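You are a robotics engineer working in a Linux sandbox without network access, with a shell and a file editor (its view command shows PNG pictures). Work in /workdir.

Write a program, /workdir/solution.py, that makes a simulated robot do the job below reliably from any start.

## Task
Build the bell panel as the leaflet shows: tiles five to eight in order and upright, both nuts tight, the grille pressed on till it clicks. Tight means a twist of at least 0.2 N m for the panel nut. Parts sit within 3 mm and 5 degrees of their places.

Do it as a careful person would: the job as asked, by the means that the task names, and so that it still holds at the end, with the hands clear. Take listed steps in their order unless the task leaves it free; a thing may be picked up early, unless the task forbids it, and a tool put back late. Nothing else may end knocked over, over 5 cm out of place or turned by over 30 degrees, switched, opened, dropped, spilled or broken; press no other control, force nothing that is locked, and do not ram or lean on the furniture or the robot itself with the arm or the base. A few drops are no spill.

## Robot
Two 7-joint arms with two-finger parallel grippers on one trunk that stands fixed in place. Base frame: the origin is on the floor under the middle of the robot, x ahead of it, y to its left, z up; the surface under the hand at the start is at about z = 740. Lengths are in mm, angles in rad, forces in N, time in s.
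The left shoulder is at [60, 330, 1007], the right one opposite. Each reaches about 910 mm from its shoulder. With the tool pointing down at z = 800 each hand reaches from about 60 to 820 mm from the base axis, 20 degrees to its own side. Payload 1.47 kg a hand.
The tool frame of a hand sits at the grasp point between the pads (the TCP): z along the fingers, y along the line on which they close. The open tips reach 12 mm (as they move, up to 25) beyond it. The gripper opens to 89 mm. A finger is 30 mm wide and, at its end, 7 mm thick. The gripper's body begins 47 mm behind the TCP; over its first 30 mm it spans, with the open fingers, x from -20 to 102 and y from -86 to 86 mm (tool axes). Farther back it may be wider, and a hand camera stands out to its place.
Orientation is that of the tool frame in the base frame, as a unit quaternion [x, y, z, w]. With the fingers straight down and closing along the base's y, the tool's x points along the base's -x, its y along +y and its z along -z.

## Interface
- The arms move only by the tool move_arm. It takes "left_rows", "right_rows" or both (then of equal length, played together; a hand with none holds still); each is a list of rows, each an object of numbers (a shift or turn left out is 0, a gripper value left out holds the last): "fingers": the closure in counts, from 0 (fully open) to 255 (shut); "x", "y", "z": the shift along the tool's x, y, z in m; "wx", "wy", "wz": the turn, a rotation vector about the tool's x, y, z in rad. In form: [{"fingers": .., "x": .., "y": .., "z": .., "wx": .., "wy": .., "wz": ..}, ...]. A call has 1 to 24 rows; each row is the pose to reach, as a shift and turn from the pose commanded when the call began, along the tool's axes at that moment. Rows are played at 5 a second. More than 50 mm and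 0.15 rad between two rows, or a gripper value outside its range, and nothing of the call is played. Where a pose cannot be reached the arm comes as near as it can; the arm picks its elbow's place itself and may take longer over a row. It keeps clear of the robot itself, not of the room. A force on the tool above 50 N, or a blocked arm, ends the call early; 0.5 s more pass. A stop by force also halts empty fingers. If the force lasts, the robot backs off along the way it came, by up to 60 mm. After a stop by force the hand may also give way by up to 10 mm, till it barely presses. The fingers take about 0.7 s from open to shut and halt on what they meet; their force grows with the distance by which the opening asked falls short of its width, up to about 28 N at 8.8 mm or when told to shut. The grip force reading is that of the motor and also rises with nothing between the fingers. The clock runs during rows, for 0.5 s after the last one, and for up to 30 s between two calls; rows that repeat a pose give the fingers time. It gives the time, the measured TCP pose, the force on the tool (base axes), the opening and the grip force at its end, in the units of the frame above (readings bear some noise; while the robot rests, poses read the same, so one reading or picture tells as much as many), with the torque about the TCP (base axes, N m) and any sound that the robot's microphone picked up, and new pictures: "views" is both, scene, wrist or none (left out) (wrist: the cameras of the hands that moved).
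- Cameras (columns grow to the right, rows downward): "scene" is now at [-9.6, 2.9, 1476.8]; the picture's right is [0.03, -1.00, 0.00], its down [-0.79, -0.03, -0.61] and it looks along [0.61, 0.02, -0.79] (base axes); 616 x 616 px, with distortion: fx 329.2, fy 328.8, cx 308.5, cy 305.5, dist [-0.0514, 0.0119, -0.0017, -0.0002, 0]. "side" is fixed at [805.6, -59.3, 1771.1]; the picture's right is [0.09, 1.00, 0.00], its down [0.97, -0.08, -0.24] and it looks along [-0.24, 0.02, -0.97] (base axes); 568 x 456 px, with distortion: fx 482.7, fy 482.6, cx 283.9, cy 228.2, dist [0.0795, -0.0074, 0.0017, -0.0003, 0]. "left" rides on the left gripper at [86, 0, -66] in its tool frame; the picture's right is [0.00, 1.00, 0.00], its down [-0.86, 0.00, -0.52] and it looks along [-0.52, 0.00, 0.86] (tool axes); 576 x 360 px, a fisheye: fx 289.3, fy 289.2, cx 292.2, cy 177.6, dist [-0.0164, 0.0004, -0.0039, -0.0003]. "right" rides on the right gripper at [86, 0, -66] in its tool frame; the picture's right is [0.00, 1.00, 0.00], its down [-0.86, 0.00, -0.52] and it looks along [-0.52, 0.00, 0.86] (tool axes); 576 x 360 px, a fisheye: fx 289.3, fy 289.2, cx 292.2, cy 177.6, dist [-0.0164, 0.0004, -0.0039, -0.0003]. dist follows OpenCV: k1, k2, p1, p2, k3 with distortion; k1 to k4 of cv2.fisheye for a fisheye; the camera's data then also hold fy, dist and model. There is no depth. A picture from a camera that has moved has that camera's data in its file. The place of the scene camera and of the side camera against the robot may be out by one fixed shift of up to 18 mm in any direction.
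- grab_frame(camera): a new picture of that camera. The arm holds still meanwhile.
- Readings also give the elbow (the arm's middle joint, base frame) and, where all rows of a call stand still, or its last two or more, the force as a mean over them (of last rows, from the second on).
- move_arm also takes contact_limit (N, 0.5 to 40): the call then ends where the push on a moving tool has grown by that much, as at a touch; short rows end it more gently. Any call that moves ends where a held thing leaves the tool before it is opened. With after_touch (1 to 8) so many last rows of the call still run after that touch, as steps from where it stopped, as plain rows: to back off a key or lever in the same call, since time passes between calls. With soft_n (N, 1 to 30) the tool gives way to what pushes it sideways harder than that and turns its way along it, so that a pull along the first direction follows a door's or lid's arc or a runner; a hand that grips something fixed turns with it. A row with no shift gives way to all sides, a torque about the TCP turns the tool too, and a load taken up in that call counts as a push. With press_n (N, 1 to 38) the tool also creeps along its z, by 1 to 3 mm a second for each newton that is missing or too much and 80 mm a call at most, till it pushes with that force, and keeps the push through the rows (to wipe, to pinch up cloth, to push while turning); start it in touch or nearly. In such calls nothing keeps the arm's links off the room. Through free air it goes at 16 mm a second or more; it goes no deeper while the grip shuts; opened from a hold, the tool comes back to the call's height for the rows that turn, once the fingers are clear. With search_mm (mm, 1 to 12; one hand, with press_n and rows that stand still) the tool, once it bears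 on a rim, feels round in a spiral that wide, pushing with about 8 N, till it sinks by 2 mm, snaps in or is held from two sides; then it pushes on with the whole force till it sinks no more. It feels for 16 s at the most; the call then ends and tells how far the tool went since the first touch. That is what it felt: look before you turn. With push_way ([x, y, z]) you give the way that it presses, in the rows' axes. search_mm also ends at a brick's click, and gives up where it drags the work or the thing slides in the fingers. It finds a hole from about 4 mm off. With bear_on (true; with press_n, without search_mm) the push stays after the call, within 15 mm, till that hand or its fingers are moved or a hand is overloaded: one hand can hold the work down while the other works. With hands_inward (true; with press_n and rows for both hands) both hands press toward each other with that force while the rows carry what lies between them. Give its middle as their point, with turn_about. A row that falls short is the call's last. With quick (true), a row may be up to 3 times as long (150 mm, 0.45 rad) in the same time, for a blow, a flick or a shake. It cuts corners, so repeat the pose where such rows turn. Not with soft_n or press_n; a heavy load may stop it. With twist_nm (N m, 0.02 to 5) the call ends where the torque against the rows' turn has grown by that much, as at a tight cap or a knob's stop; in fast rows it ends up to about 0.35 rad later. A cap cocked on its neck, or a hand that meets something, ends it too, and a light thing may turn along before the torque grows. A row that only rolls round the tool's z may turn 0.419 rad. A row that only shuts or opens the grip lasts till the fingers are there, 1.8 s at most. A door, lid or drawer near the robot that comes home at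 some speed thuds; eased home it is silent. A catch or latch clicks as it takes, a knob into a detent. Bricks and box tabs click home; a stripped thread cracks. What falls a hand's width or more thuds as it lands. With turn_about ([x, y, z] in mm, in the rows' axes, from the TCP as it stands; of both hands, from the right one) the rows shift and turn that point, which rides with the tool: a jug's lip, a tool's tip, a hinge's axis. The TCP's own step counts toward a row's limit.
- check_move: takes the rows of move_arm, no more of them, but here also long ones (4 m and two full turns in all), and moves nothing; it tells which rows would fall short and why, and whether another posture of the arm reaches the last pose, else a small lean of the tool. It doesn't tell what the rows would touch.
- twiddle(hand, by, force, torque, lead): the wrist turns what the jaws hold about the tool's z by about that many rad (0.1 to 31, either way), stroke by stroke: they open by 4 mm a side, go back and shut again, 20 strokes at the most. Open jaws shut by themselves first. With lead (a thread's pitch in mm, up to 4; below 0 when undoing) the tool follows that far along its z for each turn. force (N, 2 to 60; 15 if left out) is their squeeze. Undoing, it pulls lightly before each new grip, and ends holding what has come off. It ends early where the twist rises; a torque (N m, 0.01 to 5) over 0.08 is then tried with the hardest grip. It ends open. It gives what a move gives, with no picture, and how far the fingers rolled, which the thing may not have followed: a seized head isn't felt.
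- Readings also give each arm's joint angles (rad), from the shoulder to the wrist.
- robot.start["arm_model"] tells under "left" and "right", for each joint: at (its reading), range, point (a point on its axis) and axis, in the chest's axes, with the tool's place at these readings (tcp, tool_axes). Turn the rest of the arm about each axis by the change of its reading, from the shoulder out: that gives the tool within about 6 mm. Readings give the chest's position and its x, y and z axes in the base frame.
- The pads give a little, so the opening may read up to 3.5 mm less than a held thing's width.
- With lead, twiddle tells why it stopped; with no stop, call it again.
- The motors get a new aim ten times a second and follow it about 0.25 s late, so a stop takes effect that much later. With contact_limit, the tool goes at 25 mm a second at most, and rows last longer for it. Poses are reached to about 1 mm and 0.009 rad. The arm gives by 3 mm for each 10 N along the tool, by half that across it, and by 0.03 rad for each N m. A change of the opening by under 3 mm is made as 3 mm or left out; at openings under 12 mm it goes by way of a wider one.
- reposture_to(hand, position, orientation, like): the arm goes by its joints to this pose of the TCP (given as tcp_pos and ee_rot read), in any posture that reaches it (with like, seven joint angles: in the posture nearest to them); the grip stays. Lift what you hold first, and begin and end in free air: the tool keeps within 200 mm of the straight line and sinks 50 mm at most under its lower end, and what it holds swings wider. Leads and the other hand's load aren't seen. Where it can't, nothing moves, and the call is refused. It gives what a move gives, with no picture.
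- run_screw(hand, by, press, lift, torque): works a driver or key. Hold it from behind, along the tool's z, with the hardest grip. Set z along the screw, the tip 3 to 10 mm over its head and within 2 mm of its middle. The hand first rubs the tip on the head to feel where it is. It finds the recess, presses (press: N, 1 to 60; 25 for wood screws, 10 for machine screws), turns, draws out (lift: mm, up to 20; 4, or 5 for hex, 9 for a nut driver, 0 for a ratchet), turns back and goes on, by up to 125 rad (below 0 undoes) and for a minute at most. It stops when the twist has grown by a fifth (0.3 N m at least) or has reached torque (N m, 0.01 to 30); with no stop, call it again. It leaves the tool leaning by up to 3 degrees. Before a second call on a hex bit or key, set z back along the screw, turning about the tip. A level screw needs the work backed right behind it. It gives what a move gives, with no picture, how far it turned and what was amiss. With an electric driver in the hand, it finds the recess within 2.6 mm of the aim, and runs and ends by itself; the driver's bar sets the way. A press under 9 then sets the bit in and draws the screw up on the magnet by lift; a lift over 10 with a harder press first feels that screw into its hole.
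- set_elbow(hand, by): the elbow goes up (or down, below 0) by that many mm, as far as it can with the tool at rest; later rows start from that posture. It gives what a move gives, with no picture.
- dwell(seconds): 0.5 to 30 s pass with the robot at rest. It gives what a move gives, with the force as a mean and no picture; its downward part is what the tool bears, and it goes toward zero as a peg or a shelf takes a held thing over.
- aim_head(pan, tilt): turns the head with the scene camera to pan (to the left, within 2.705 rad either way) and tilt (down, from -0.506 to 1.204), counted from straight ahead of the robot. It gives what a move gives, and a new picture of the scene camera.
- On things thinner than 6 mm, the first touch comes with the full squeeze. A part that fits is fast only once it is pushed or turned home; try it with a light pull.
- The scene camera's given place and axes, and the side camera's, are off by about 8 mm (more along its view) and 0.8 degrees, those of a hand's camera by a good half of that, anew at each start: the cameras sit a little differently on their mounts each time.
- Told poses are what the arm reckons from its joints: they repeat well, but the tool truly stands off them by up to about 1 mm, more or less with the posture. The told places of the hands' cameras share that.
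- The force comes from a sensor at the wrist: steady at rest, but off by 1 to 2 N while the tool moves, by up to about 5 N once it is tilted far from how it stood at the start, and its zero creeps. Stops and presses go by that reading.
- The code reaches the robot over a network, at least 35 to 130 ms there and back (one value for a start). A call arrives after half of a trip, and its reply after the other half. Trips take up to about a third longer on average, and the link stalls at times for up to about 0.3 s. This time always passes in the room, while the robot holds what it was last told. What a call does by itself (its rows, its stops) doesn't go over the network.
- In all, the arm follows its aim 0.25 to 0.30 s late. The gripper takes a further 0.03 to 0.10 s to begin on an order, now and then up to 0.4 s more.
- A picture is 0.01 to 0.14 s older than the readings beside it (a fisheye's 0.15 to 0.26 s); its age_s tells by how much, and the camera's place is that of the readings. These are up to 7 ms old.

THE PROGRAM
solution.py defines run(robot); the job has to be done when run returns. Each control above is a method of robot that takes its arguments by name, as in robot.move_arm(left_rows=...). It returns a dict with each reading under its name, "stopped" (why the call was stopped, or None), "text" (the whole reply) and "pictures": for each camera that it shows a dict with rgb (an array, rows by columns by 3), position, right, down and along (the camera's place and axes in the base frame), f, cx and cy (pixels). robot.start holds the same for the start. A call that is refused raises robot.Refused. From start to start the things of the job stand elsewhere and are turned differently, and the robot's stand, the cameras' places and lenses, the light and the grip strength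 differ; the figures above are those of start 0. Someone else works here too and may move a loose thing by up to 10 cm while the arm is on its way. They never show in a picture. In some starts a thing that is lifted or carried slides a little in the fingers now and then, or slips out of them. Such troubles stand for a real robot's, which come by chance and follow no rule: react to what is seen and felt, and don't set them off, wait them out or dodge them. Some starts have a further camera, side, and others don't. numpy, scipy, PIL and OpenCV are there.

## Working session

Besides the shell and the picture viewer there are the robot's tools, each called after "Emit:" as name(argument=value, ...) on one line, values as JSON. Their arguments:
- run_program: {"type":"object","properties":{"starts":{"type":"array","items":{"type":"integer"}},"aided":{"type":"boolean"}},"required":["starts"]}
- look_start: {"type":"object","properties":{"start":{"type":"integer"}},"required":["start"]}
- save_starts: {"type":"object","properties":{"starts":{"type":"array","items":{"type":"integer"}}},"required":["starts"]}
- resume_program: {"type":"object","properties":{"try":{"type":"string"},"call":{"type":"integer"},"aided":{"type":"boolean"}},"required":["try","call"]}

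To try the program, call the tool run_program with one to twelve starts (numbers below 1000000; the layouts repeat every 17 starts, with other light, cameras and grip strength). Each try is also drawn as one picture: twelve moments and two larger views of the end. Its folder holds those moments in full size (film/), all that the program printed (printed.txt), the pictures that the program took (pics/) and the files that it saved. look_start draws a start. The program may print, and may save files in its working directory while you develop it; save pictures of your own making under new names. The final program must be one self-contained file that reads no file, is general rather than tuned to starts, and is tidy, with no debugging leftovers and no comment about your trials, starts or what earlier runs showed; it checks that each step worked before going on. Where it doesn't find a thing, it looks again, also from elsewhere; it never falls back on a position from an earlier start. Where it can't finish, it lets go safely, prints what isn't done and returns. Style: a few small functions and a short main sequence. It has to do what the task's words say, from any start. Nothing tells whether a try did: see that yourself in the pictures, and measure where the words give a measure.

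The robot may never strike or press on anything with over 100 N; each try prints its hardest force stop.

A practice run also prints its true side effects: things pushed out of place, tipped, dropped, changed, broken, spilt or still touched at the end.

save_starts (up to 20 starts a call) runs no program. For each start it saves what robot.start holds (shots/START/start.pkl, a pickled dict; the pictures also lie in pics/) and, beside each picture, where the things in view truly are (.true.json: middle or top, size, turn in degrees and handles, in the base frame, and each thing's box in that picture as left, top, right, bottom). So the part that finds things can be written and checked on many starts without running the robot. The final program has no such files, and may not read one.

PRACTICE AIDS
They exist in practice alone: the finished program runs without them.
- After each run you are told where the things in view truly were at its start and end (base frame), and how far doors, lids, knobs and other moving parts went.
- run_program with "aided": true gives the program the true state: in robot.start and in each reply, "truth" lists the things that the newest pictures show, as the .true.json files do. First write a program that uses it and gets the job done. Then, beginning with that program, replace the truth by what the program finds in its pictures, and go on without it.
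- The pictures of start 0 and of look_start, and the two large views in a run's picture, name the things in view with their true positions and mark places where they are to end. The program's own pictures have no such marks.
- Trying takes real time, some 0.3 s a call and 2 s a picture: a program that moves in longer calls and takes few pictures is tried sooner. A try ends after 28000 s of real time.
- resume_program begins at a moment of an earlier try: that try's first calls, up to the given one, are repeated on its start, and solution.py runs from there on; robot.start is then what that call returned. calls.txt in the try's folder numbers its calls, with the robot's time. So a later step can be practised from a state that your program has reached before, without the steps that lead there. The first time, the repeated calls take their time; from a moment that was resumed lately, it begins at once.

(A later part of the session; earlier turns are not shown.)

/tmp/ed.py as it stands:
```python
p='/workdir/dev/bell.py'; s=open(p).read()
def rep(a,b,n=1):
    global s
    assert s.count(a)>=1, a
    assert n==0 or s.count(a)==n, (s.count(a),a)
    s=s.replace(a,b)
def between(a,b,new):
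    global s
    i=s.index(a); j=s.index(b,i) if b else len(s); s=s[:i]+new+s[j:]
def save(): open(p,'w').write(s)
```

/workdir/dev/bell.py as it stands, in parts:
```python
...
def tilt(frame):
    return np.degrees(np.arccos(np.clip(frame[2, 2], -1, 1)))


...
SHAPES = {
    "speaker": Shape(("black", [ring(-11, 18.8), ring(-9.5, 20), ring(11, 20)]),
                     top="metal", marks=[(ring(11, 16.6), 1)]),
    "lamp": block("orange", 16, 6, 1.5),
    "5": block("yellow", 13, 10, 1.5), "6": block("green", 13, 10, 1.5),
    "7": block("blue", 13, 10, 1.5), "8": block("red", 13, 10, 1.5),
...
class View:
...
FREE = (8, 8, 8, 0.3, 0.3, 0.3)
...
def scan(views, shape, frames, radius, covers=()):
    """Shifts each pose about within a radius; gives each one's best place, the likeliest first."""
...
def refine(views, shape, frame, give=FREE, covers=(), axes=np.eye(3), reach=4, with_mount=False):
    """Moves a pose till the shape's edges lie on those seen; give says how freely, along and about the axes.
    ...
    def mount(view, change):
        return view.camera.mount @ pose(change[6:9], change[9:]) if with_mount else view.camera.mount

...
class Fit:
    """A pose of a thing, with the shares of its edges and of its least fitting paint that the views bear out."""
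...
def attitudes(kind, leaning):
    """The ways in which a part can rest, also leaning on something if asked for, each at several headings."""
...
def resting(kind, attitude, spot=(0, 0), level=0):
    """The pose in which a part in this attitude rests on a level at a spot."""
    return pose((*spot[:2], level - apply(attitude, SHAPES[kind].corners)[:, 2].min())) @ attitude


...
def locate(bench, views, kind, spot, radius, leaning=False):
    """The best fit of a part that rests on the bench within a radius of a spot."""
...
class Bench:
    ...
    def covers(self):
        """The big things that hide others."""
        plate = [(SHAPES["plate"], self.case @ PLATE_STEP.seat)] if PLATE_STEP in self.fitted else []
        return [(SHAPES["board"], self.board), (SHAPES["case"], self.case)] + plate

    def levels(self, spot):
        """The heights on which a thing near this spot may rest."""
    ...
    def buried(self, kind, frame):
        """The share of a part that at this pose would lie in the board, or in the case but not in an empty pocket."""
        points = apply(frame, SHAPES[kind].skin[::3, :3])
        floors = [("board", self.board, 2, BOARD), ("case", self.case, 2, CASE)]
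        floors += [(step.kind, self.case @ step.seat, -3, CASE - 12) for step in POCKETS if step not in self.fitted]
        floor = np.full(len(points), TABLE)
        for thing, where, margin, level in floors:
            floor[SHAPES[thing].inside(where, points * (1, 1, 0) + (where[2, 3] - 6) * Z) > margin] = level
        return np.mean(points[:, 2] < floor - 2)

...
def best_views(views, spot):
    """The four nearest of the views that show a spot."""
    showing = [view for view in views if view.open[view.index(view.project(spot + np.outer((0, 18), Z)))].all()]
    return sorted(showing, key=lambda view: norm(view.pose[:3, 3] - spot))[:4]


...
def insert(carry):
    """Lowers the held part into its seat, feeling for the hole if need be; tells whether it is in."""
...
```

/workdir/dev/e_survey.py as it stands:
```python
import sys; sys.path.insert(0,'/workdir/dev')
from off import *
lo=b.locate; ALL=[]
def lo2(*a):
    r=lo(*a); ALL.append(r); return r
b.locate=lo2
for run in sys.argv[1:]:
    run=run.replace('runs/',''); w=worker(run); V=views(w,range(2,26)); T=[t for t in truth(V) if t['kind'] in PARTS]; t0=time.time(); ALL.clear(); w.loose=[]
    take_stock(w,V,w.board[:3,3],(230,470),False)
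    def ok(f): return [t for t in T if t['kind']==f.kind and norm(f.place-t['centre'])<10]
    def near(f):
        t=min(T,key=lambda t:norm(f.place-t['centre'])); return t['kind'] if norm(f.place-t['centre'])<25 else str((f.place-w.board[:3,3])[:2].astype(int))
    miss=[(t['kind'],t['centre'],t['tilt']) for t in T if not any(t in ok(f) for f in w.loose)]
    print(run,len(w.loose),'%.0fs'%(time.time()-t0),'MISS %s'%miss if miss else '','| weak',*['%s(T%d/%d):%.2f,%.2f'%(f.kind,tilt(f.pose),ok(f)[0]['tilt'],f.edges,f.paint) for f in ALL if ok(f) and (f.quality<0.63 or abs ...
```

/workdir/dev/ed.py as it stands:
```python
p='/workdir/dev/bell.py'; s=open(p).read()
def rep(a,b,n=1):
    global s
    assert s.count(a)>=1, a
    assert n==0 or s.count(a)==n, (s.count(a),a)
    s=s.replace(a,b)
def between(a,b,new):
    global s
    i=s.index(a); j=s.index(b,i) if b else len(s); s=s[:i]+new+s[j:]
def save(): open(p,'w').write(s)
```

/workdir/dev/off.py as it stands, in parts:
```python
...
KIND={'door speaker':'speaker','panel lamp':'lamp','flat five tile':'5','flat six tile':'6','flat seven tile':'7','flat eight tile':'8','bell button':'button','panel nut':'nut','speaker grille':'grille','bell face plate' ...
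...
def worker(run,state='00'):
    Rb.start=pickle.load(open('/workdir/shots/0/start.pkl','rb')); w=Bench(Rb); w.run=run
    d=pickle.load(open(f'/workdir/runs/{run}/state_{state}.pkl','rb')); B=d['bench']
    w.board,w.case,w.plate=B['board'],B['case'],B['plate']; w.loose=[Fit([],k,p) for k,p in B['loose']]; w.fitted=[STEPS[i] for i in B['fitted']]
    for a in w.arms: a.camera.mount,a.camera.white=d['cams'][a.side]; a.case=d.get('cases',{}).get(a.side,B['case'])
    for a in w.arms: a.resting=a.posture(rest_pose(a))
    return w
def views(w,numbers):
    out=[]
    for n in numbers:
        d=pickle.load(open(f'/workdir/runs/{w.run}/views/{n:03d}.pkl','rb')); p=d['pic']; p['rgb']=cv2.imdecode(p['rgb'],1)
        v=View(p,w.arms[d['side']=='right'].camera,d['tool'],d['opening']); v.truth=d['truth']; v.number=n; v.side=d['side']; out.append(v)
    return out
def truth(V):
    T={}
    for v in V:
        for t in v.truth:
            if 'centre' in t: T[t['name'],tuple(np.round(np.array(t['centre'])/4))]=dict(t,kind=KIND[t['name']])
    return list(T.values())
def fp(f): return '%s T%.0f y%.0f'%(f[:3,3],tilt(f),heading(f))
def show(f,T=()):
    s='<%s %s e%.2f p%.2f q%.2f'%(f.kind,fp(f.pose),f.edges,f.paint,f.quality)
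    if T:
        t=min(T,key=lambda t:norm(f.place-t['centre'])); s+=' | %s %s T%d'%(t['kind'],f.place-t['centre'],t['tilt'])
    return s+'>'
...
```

View /tmp/o.png

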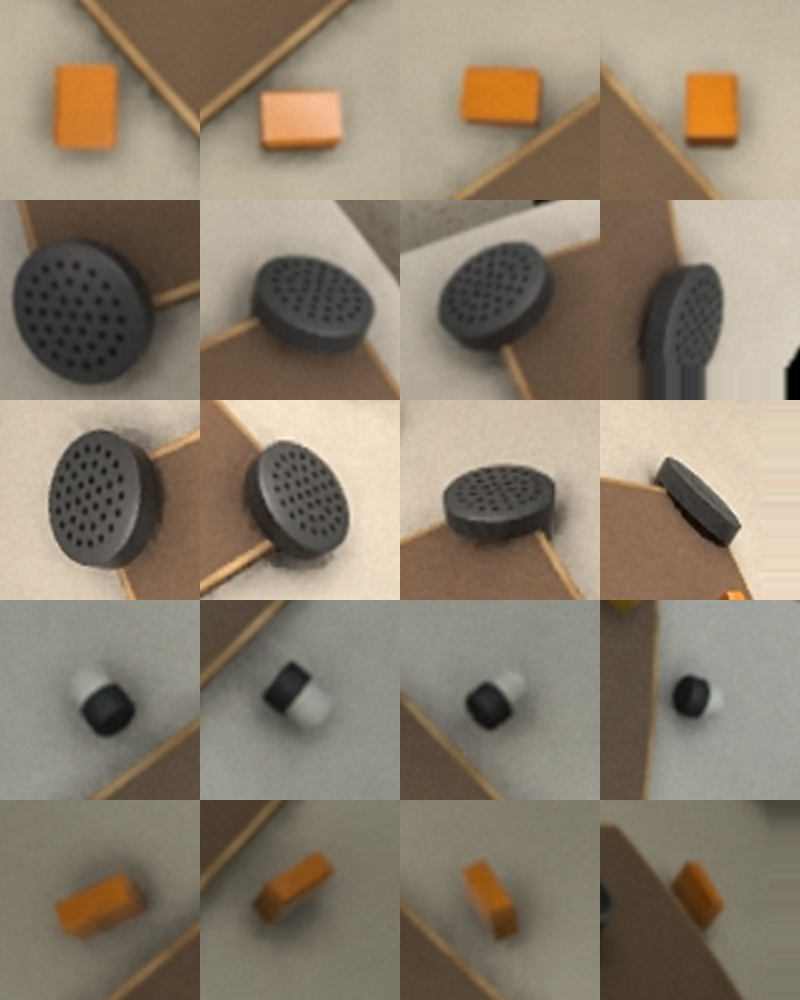

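```bash
cd /workdir; cat > /tmp/r5.py <<'EOF'
import sys; sys.path.insert(0,'/workdir/dev')
from off import *
for run,k,c in (('014_start25','lamp',(620,-324,746)),('014_start26','grille',(335,-193,755)),('018_start60','grille',(335,-193,755)),('013_start17','lamp',None)):
    w=worker(run); V=views(w,range(2,26)); T=truth(V); c=np.array(c or [t['centre'] for t in T if t['kind']==k][0],float); w.loose=[]
    near=best_views(V,c); sh=SHAPES[k]; cov=w.covers(); print(run,c,w.levels(c),fp(w.board),w.arms[1].camera.mount[:3,3])
    frames=scan(near,sh,[resting(k,a,c,l) for a in attitudes(k,False) for l in w.levels(c)],22,cov)
    for i,f in enumerate(frames[:30]):
        g=refine(near,sh,f,FREE,cov); F=Fit(near,k,g,cov); g2=refine(near,sh,g,FREE,cov); g3=refine(near,sh,f,FREE,cov,reach=8)
        if i<5 or F.edges>.55: print('  ',i,fp(f),'bur %.2f'%w.buried(k,f),show(F),'bur %.2f'%w.buried(k,g),'again %.2f wide %.2f'%(Fit(near,k,g2,cov).edges,Fit(near,k,g3,cov).edges))
EOF
python3 /tmp/r5.py
```

```text
014_start25 [ 620. -324.  746.] [740.0, 752.0] [580.  50. 752.] T0 y-0 [-1.8 -2.2 -8.8]
   0 [ 620. -324.  746.] T90 y135 bur 0.00 <lamp [ 620.4 -324.   743.6] T90 y140 e0.73 p0.94 q0.73> bur 0.19 again 0.74 wide 0.74
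   1 [ 620. -324.  746.] T90 y150 bur 0.00 <lamp [ 620.4 -324.   743.6] T91 y140 e0.73 p0.94 q0.73> bur 0.19 again 0.73 wide 0.74
   2 [ 620. -324.  758.] T90 y135 bur 0.00 <lamp [ 620.5 -324.   743.7] T89 y140 e0.73 p0.92 q0.73> bur 0.19 again 0.73 wide 0.73
   3 [ 620.  -324.   751.5] T0 y135 bur 0.00 <lamp [ 619.1 -323.8  753.2] T9 y138 e0.39 p0.92 q0.39> bur 0.00 again 0.50 wide 0.62
   4 [ 620.  -321.2  751.5] T0 y150 bur 0.00 <lamp [ 620.4 -320.8  755.1] T17 y143 e0.44 p0.92 q0.44> bur 0.00 again 0.48 wide 0.63
   5 [ 620. -324.  758.] T90 y150 bur 0.00 <lamp [ 620.4 -324.1  743.8] T90 y140 e0.74 p0.94 q0.74> bur 0.17 again 0.73 wide 0.74
   7 [ 620. -324.  746.] T90 y120 bur 0.00 <lamp [ 620.4 -324.   743.6] T89 y140 e0.74 p0.93 q0.74> bur 0.19 again 0.74 wide 0.74
   15 [ 620.  -326.8  746. ] T90 y165 bur 0.00 <lamp [ 620.3 -324.1  743.6] T91 y140 e0.73 p0.94 q0.73> bur 0.19 again 0.74 wide 0.74
   27 [ 620. -324.  758.] T90 y120 bur 0.00 <lamp [ 620.5 -324.1  743.8] T90 y140 e0.73 p0.94 q0.73> bur 0.19 again 0.74 wide 0.74
014_start26 [ 335. -193.  755.] [740.0, 752.0] [480.  149.8 752. ] T0 y0 [5.8 0.5 4.6]
   0 [ 335.  -193.   751.7] T12 y-30 bur 0.25 <grille [ 335.  -193.1  754.6] T21 y-28 e0.91 p0.88 q0.91> bur 0.13 again 0.92 wide 0.91
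   1 [ 335.  -193.   756.9] T24 y-30 bur 0.04 <grille [ 335.1 -193.1  754.6] T21 y-30 e0.91 p0.88 q0.91> bur 0.13 again 0.91 wide 0.91
   2 [ 335.  -193.   751.7] T12 y-60 bur 0.25 <grille [ 335.  -193.1  754.6] T21 y-59 e0.91 p0.88 q0.91> bur 0.13 again 0.92 wide 0.91
   3 [ 335.  -193.   751.7] T12 y0 bur 0.27 <grille [ 335.  -193.1  754.6] T21 y-3 e0.92 p0.88 q0.92> bur 0.13 again 0.91 wide 0.92
   4 [ 335.  -193.   756.9] T24 y-60 bur 0.05 <grille [ 335.  -193.1  754.6] T21 y-55 e0.91 p0.88 q0.91> bur 0.13 again 0.92 wide 0.91
   5 [ 331.9 -189.9  746. ] T0 y0 bur 0.32 <grille [ 335.  -193.1  754.6] T21 y-3 e0.92 p0.88 q0.92> bur 0.13 again 0.91 wide 0.91
   6 [ 338.1 -193.   756.9] T24 y0 bur 0.05 <grille [ 335.1 -193.1  754.6] T21 y-4 e0.92 p0.88 q0.92> bur 0.13 again 0.92 wide 0.91
   7 [ 335.  -193.   751.7] T12 y-90 bur 0.26 <grille [ 335.  -193.1  754.6] T21 y-85 e0.91 p0.88 q0.91> bur 0.13 again 0.92 wide 0.91
   9 [ 338.1 -189.9  751.7] T12 y30 bur 0.32 <grille [ 335.  -193.1  754.6] T21 y27 e0.92 p0.88 q0.92> bur 0.14 again 0.91 wide 0.92
   10 [ 338.1 -189.9  751.7] T12 y60 bur 0.34 <grille [ 335.  -193.1  754.6] T21 y56 e0.92 p0.88 q0.92> bur 0.14 again 0.91 wide 0.92
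   11 [ 335.  -193.   751.7] T12 y-120 bur 0.28 <grille [ 335.  -193.   754.5] T21 y-121 e0.92 p0.88 q0.92> bur 0.14 again 0.91 wide 0.92
   12 [ 335.  -193.   756.9] T24 y-90 bur 0.08 <grille [ 335.  -193.1  754.6] T21 y-89 e0.92 p0.88 q0.92> bur 0.13 again 0.92 wide 0.91
   13 [ 335.  -193.   751.7] T12 y-150 bur 0.29 <grille [ 334.9 -192.9  754.2] T20 y-155 e0.89 p0.88 q0.89> bur 0.14 again 0.92 wide 0.91
   14 [ 338.1 -193.   756.9] T24 y30 bur 0.08 <grille [ 335.1 -193.1  754.6] T21 y26 e0.92 p0.88 q0.92> bur 0.14 again 0.92 wide 0.91
   16 [ 335.  -193.   751.7] T12 y90 bur 0.30 <grille [ 335.  -193.1  754.6] T21 y88 e0.91 p0.88 q0.91> bur 0.13 again 0.91 wide 0.92
   18 [ 335.  -193.   751.7] T12 y120 bur 0.30 <grille [ 335.  -193.   754.6] T21 y120 e0.92 p0.88 q0.92> bur 0.14 again 0.92 wide 0.91
   19 [ 335. -193.  758.] T0 y0 bur 0.00 <grille [ 335.  -193.1  754.6] T21 y-2 e0.91 p0.88 q0.91> bur 0.13 again 0.92 wide 0.91
   20 [ 338.1 -193.   756.9] T24 y60 bur 0.11 <grille [ 334.8 -192.5  753.2] T17 y59 e0.77 p0.87 q0.77> bur 0.19 again 0.92 wide 0.92
   21 [ 341.3 -193.   763.7] T12 y-30 bur 0.00 <grille [ 335.1 -193.1  754.6] T21 y-28 e0.92 p0.88 q0.92> bur 0.13 again 0.92 wide 0.91
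   23 [ 338.1 -193.   763.7] T12 y-120 bur 0.00 <grille [ 335.  -193.1  754.6] T21 y-120 e0.91 p0.88 q0.91> bur 0.13 again 0.92 wide 0.91
   24 [ 338.1 -193.   763.7] T12 y-150 bur 0.00 <grille [ 334.9 -193.   754.4] T21 y-151 e0.90 p0.88 q0.90> bur 0.14 again 0.92 wide 0.92
   28 [ 338.1 -193.   763.7] T12 y180 bur 0.00 <grille [ 334.9 -192.8  754.6] T13 y180 e0.60 p0.84 q0.60> bur 0.16 again 0.91 wide 0.92
018_start60 [ 335. -193.  755.] [740.0, 752.0] [480.2 150.  752. ] T0 y-0 [-0.2 -4.  -0.6]
   0 [ 335.  -193.   751.7] T12 y-30 bur 0.25 <grille [ 335.1 -193.   754.7] T20 y-31 e0.95 p0.96 q0.95> bur 0.13 again 0.95 wide 0.95
   1 [ 335.  -193.   756.9] T24 y-30 bur 0.04 <grille [ 335.1 -193.   754.7] T20 y-28 e0.95 p0.96 q0.95> bur 0.13 again 0.95 wide 0.95
   2 [ 335.  -193.   751.7] T12 y-60 bur 0.25 <grille [ 335.1 -193.   754.7] T20 y-59 e0.95 p0.96 q0.95> bur 0.14 again 0.95 wide 0.95
   3 [ 335.  -193.   751.7] T12 y0 bur 0.27 <grille [ 335.1 -193.   754.7] T20 y-1 e0.95 p0.96 q0.95> bur 0.13 again 0.95 wide 0.95
   4 [ 335.  -193.   756.9] T24 y-60 bur 0.05 <grille [ 335.1 -193.   754.7] T20 y-59 e0.95 p0.96 q0.95> bur 0.13 again 0.95 wide 0.95
   5 [ 335. -193.  746.] T0 y0 bur 0.31 <grille [ 334.1 -191.7  747.5] T12 y-0 e0.65 p0.93 q0.65> bur 0.39 again 0.67 wide 0.95
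   6 [ 338.1 -193.   756.9] T24 y0 bur 0.04 <grille [ 335.1 -193.   754.7] T20 y-2 e0.95 p0.96 q0.95> bur 0.13 again 0.95 wide 0.95
   7 [ 335.  -193.   751.7] T12 y-90 bur 0.26 <grille [ 335.1 -193.   754.7] T20 y-86 e0.94 p0.96 q0.94> bur 0.13 again 0.95 wide 0.95
   9 [ 335.  -193.   751.7] T12 y30 bur 0.28 <grille [ 335.1 -193.   754.7] T20 y27 e0.95 p0.96 q0.95> bur 0.13 again 0.95 wide 0.95
   10 [ 338.1 -189.9  751.7] T12 y60 bur 0.33 <grille [ 335.1 -193.   754.7] T20 y59 e0.95 p0.96 q0.95> bur 0.13 again 0.95 wide 0.95
   12 [ 335.  -193.   751.7] T12 y-120 bur 0.28 <grille [ 334.5 -192.   747.8] T15 y-120 e0.65 p0.93 q0.65> bur 0.39 again 0.67 wide 0.95
   13 [ 338.1 -193.   756.9] T24 y30 bur 0.08 <grille [ 335.1 -193.   754.7] T20 y27 e0.95 p0.96 q0.95> bur 0.13 again 0.95 wide 0.95
   14 [ 335.  -183.6  751.7] T12 y-150 bur 0.36 <grille [ 336.4 -183.2  751.9] T11 y-153 e0.57 p0.76 q0.57> bur 0.40 again 0.56 wide 0.59
   15 [ 335.  -193.   751.7] T12 y180 bur 0.29 <grille [ 334.5 -191.7  748.2] T13 y-179 e0.64 p0.92 q0.64> bur 0.36 again 0.66 wide 0.95
   16 [ 335. -193.  758.] T0 y0 bur 0.00 <grille [ 335.1 -193.   754.7] T20 y-4 e0.95 p0.96 q0.95> bur 0.13 again 0.95 wide 0.94
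   17 [ 338.1 -193.   763.7] T12 y-90 bur 0.00 <grille [ 335.1 -193.   754.7] T20 y-87 e0.95 p0.96 q0.95> bur 0.13 again 0.95 wide 0.95
   18 [ 335.  -193.   751.7] T12 y90 bur 0.30 <grille [ 335.1 -193.   754.7] T20 y88 e0.95 p0.96 q0.95> bur 0.13 again 0.95 wide 0.95
   21 [ 341.3 -193.   763.7] T12 y-60 bur 0.00 <grille [ 335.1 -193.   754.7] T20 y-58 e0.95 p0.96 q0.95> bur 0.13 again 0.95 wide 0.95
   23 [ 338.1 -193.   756.9] T24 y-120 bur 0.13 <grille [ 334.8 -192.3  749.3] T18 y-115 e0.66 p0.92 q0.66> bur 0.34 again 0.63 wide 0.64
   24 [ 335. -193.  758.] T180 y0 bur 0.00 <grille [ 335.5 -192.6  753.3] T160 y0 e0.66 p0.95 q0.66> bur 0.09 again 0.66 wide 0.66
   25 [ 341.3 -193.   763.7] T12 y-30 bur 0.00 <grille [ 335.1 -193.   754.7] T20 y-32 e0.95 p0.96 q0.95> bur 0.13 again 0.95 wide 0.95
   26 [ 338.1 -193.   756.9] T24 y60 bur 0.11 <grille [ 335.2 -192.5  752.9] T16 y56 e0.72 p0.93 q0.72> bur 0.20 again 0.95 wide 0.95
   28 [ 338.1 -193.   763.7] T12 y-150 bur 0.00 <grille [ 335.1 -193.   754.7] T20 y-150 e0.95 p0.96 q0.95> bur 0.14 again 0.95 wide 0.95
   29 [ 338.1 -193.   763.7] T12 y-120 bur 0.00 <grille [ 335.1 -193.   754.7] T20 y-117 e0.95 p0.96 q0.95> bur 0.13 again 0.94 wide 0.95
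013_start17 [ 634. -379.  752.] [740.0, 752.0] [530.   -0.2 752. ] T0 y-0 [-2.5  1.2  4. ]
   0 [ 634.  -379.   751.5] T0 y165 bur 0.00 <lamp [ 633.9 -380.2  748.8] T4 y165 e0.70 p0.82 q0.70> bur 0.17 again 0.70 wide 0.70
   1 [ 634.  -379.   751.5] T0 y150 bur 0.00 <lamp [ 633.8 -380.2  748.9] T4 y165 e0.69 p0.82 q0.69> bur 0.17 again 0.69 wide 0.69
   2 [ 634.  -379.   751.5] T0 y0 bur 0.00 <lamp [ 633.8 -380.2  748.9] T4 y-15 e0.69 p0.82 q0.69> bur 0.16 again 0.69 wide 0.70
   3 [ 630.9 -379.   756. ] T90 y165 bur 0.00 <lamp [ 632.6 -381.   750.1] T77 y-177 e0.42 p0.81 q0.42> bur 0.17 again 0.47 wide 0.52
   4 [ 634.  -382.1  751.5] T0 y15 bur 0.00 <lamp [ 634.1 -384.2  748. ] T4 y10 e0.48 p0.65 q0.48> bur 0.20 again 0.48 wide 0.48
```

```bash
cd /workdir; python3 - <<'EOF'
exec(open('/workdir/dev/ed.py').read())
rep("np.mean(points[:, 2] < floor - 2)","np.mean(points[:, 2] < floor - 4.5)")
rep('"""The share of a part that at this pose would lie in the board, or in the case but not in an empty pocket."""','"""The share of a part that would lie well inside the board, or the case but for its empty pockets."""')
save()
EOF
cat > dev/e_close.py <<'EOF'
import sys,re; sys.path.insert(0,'/workdir/dev')
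from off import *
import collections
R=collections.defaultdict(list)
for run in sys.argv[1:]:
    run=run.replace('runs/',''); state=None
    for l in open(f'runs/{run}/log.txt'):
        m=re.match(r'=== step (\d+) (\S+)',l)
        if m: state,k='%02d'%int(m[1]),m[2]; w=None; continue
        m=re.match(r'\s*< look_round \((?:, )?\[([^\]]*)\], (8[34][.\d]*)\) \((v.*)\)',l)
        if not m or not state or k=='plate': continue
        w=w or worker(run,state); ns=[int(x) for x in re.findall(r'v(\d+)',m[3])]; spot=np.array(m[1].split(),float); V=views(w,ns)
        T=[u for u in V[-1].truth if 'centre' in u and KIND[u['name']]==k and norm((np.array(u['centre'])-spot)[:2])<14]
        if not T or not any('centre' in u and norm(np.subtract(u['centre'],T[0]['centre']))<2 for u in V[0].truth): continue
        t=dict(T[0],kind=k); c=np.array(t['centre']); f=locate(w,V,k,spot,14)
        e=f.place-c; R[k,t['tilt']>0].append((f.edges,f.paint,f.quality,norm(e[:2]),abs(e[2]),abs(tilt(f.pose)-t['tilt']),w.buried(k,f.pose)))
        if norm(e[:2])>1.8 or abs(e[2])>1.8 or abs(tilt(f.pose)-t['tilt'])>5 or f.quality<0.52: print(run,ns,show(f,[t]),flush=True)
np.set_printoptions(precision=2)
for k in sorted(R): a=np.array(R[k]); print(k,len(a),'min',a[:,:3].min(0),'med q %.2f'%np.median(a[:,2]),'max',a[:,3:].max(0))
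EOF
export OMP_NUM_THREADS=1 OPENBLAS_NUM_THREADS=1; (python3 dev/e_close.py runs/015* runs/018* runs/019* > /tmp/c.txt 2>&1 &) ; time python3 dev/e_survey.py 013_start17 014_start25 014_start26 014_start30 018_start52 018_start60 019_start64 013_start21 019_start62 019_start66 | cut -c1-250; sleep 100; cat /tmp/c.txt
```

```text
013_start17 13 20s  | weak speaker(T0/0):0.61,0.85 | false button@speaker:0.45,0.59 nut@speaker:0.51,0.82
014_start25 13 20s  | weak speaker(T0/0):0.59,0.82 | false button@speaker:0.52,0.54
014_start26 13 11s  | weak | false nut@[-135  217]:0.53,0.69
014_start30 13 21s  | weak speaker(T0/0):0.55,0.85 button(T80/90):0.62,0.69 button(T0/0):0.57,0.79 button(T0/0):0.61,1.00 | false speaker@[-213 -290]:0.52,0.94 speaker@[-217  230]:0.47,0.95 button@speaker:0.52,0.67 nut@speaker:0.44,0.74
018_start52 13 16s MISS [('button', [379.0, 431.0, 750.0], 90)] | weak 7(T0/0):0.56,0.88 | false TAKEN button@button:0.61,0.70 button@[-211  223]:0.42,0.57 nut@button:0.48,0.75
018_start60 13 12s  | weak | false nut@[-140  221]:0.53,0.73
019_start64 13 19s  | weak speaker(T0/0):0.56,0.85 | false button@speaker:0.51,0.56
013_start21 13 19s  | weak speaker(T0/0):0.62,0.85 nut(T91/90):0.59,0.73 | false nut@[-136  233]:0.47,0.71 nut@6:0.53,0.59 nut@[ 203 -247]:0.54,0.85 nut@[  54 -351]:0.39,0.67 nut@[ 219 -139]:0.52,0.84 nut@[-216  466]:0.43,0.85
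019_start62 13 27s  | weak speaker(T0/0):0.51,0.81 nut(T0/0):0.58,0.82 | false button@speaker:0.49,0.62 nut@speaker:0.43,0.84 nut@[-136  232]:0.54,0.67 nut@[  37 -349]:0.41,0.62 nut@[-199   11]:0.44,0.83
019_start66 13 25s  | weak speaker(T0/0):0.57,0.85 button(T0/0):0.61,0.50 button(T0/0):0.61,0.50 | false button@speaker:0.47,0.61 nut@speaker:0.42,0.84
015_start34 [100, 101, 102, 103] <nut [ 427.1 -250.3  759.8] T1 y-93 e0.83 p0.81 q0.83 | nut [-0.9 -0.3  1.8] T0>
015_start34 [155, 156, 157, 158] <nut [ 409.5 -156.2  759.9] T1 y90 e0.80 p0.81 q0.80 | nut [-0.5 -0.2  1.9] T0>
015_start42 [62, 63, 64, 65] <7 [ 639.4 -133.2  765.6] T90 y-27 e0.84 p0.78 q0.84 | 7 [-0.6  1.8  0.6] T90>
015_start42 [66, 67, 68, 69] <7 [ 669.3 -136.   763.5] T0 y-121 e0.77 p0.80 q0.77 | 7 [-0.7  2.   0.5] T0>
015_start42 [171, 172, 173, 174] <nut [ 520.  -103.1  758.5] T0 y-0 e0.81 p0.80 q0.81 | nut [-0.   1.9  0.5] T0>
019_start62 [32, 33, 34, 35] <lamp [ 552.4 -319.1  745.9] T95 y49 e0.76 p0.79 q0.76 | lamp [-0.6  0.9 -0.1] T90>
('5', False) 18 min [0.7  0.79 0.7 ] med q 0.81 max [1.05 1.48 0.13 0.  ]
('5', True) 5 min [0.75 0.82 0.75] med q 0.83 max [0.74 0.31 1.47 0.  ]
('6', False) 17 min [0.66 0.61 0.66] med q 0.78 max [1.25 1.43 0.44 0.  ]
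('6', True) 5 min [0.78 0.77 0.78] med q 0.81 max [1.34 0.34 0.69 0.  ]
('7', False) 19 min [0.69 0.76 0.69] med q 0.81 max [2.17 1.57 0.11 0.  ]
('7', True) 9 min [0.79 0.61 0.79] med q 0.84 max [1.87 0.85 1.1  0.  ]
('8', False) 19 min [0.7  0.87 0.7 ] med q 0.83 max [1.37 1.57 0.88 0.  ]
('8', True) 14 min [0.83 0.87 0.83] med q 0.86 max [0.75 0.67 1.16 0.  ]
('button', False) 71 min [0.58 0.81 0.58] med q 0.73 max [1.79 0.   0.   0.  ]
('button', True) 20 min [0.67 0.62 0.67] med q 0.79 max [1.01 0.63 3.11 0.  ]
('grille', False) 8 min [0.83 0.84 0.83] med q 0.90 max [0.98 0.84 0.63 0.  ]
('grille', True) 5 min [0.82 0.88 0.82] med q 0.83 max [1.12 0.51 0.58 0.02]
('lamp', False) 20 min [0.7  0.62 0.7 ] med q 0.78 max [1.47 1.28 1.19 0.  ]
('lamp', True) 5 min [0.69 0.79 0.69] med q 0.78 max [1.64 0.46 5.03 0.  ]
('nut', False) 45 min [0.67 0.78 0.67] med q 0.80 max [1.87 1.85 1.46 0.  ]
('nut', True) 5 min [0.65 0.72 0.65] med q 0.67 max [1.15 0.6  3.   0.  ]
('speaker', False) 18 min [0.62 0.69 0.62] med q 0.72 max [1.5  0.96 0.23 0.  ]
('speaker', True) 2 min [0.73 0.85 0.73] med q 0.74 max [1.24 0.6  0.29 0.  ]
real	3m12.745s
user	3m1.802s
sys	0m0.365s
```

```bash
cd /workdir && wc -l dev/bell.py && cat solution.py && cat dev/par.sh && nproc && ls runs | tail -20
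```

```text
1436 dev/bell.py
import sys; sys.path.insert(0,'/workdir/dev')
import harness
def run(robot): harness.run(robot,nuts=True)
# usage: par.sh script runs...
s=$1; shift; A=(); B=(); i=0; for r in "$@"; do if ((i++%2)); then B+=($r); else A+=($r); fi; done
python3 $s ${A[@]} > /tmp/a.txt 2>&1 & python3 $s ${B[@]} > /tmp/b.txt 2>&1; wait; cat /tmp/a.txt /tmp/b.txt
2
015_start34
015_start36
015_start38
015_start39
015_start42
015_start50
016_start50
017_start42
018_start52
018_start54
018_start57
018_start58
018_start60
018_start61
019_start62
019_start63
019_start64
019_start65
019_start66
019_start72
```

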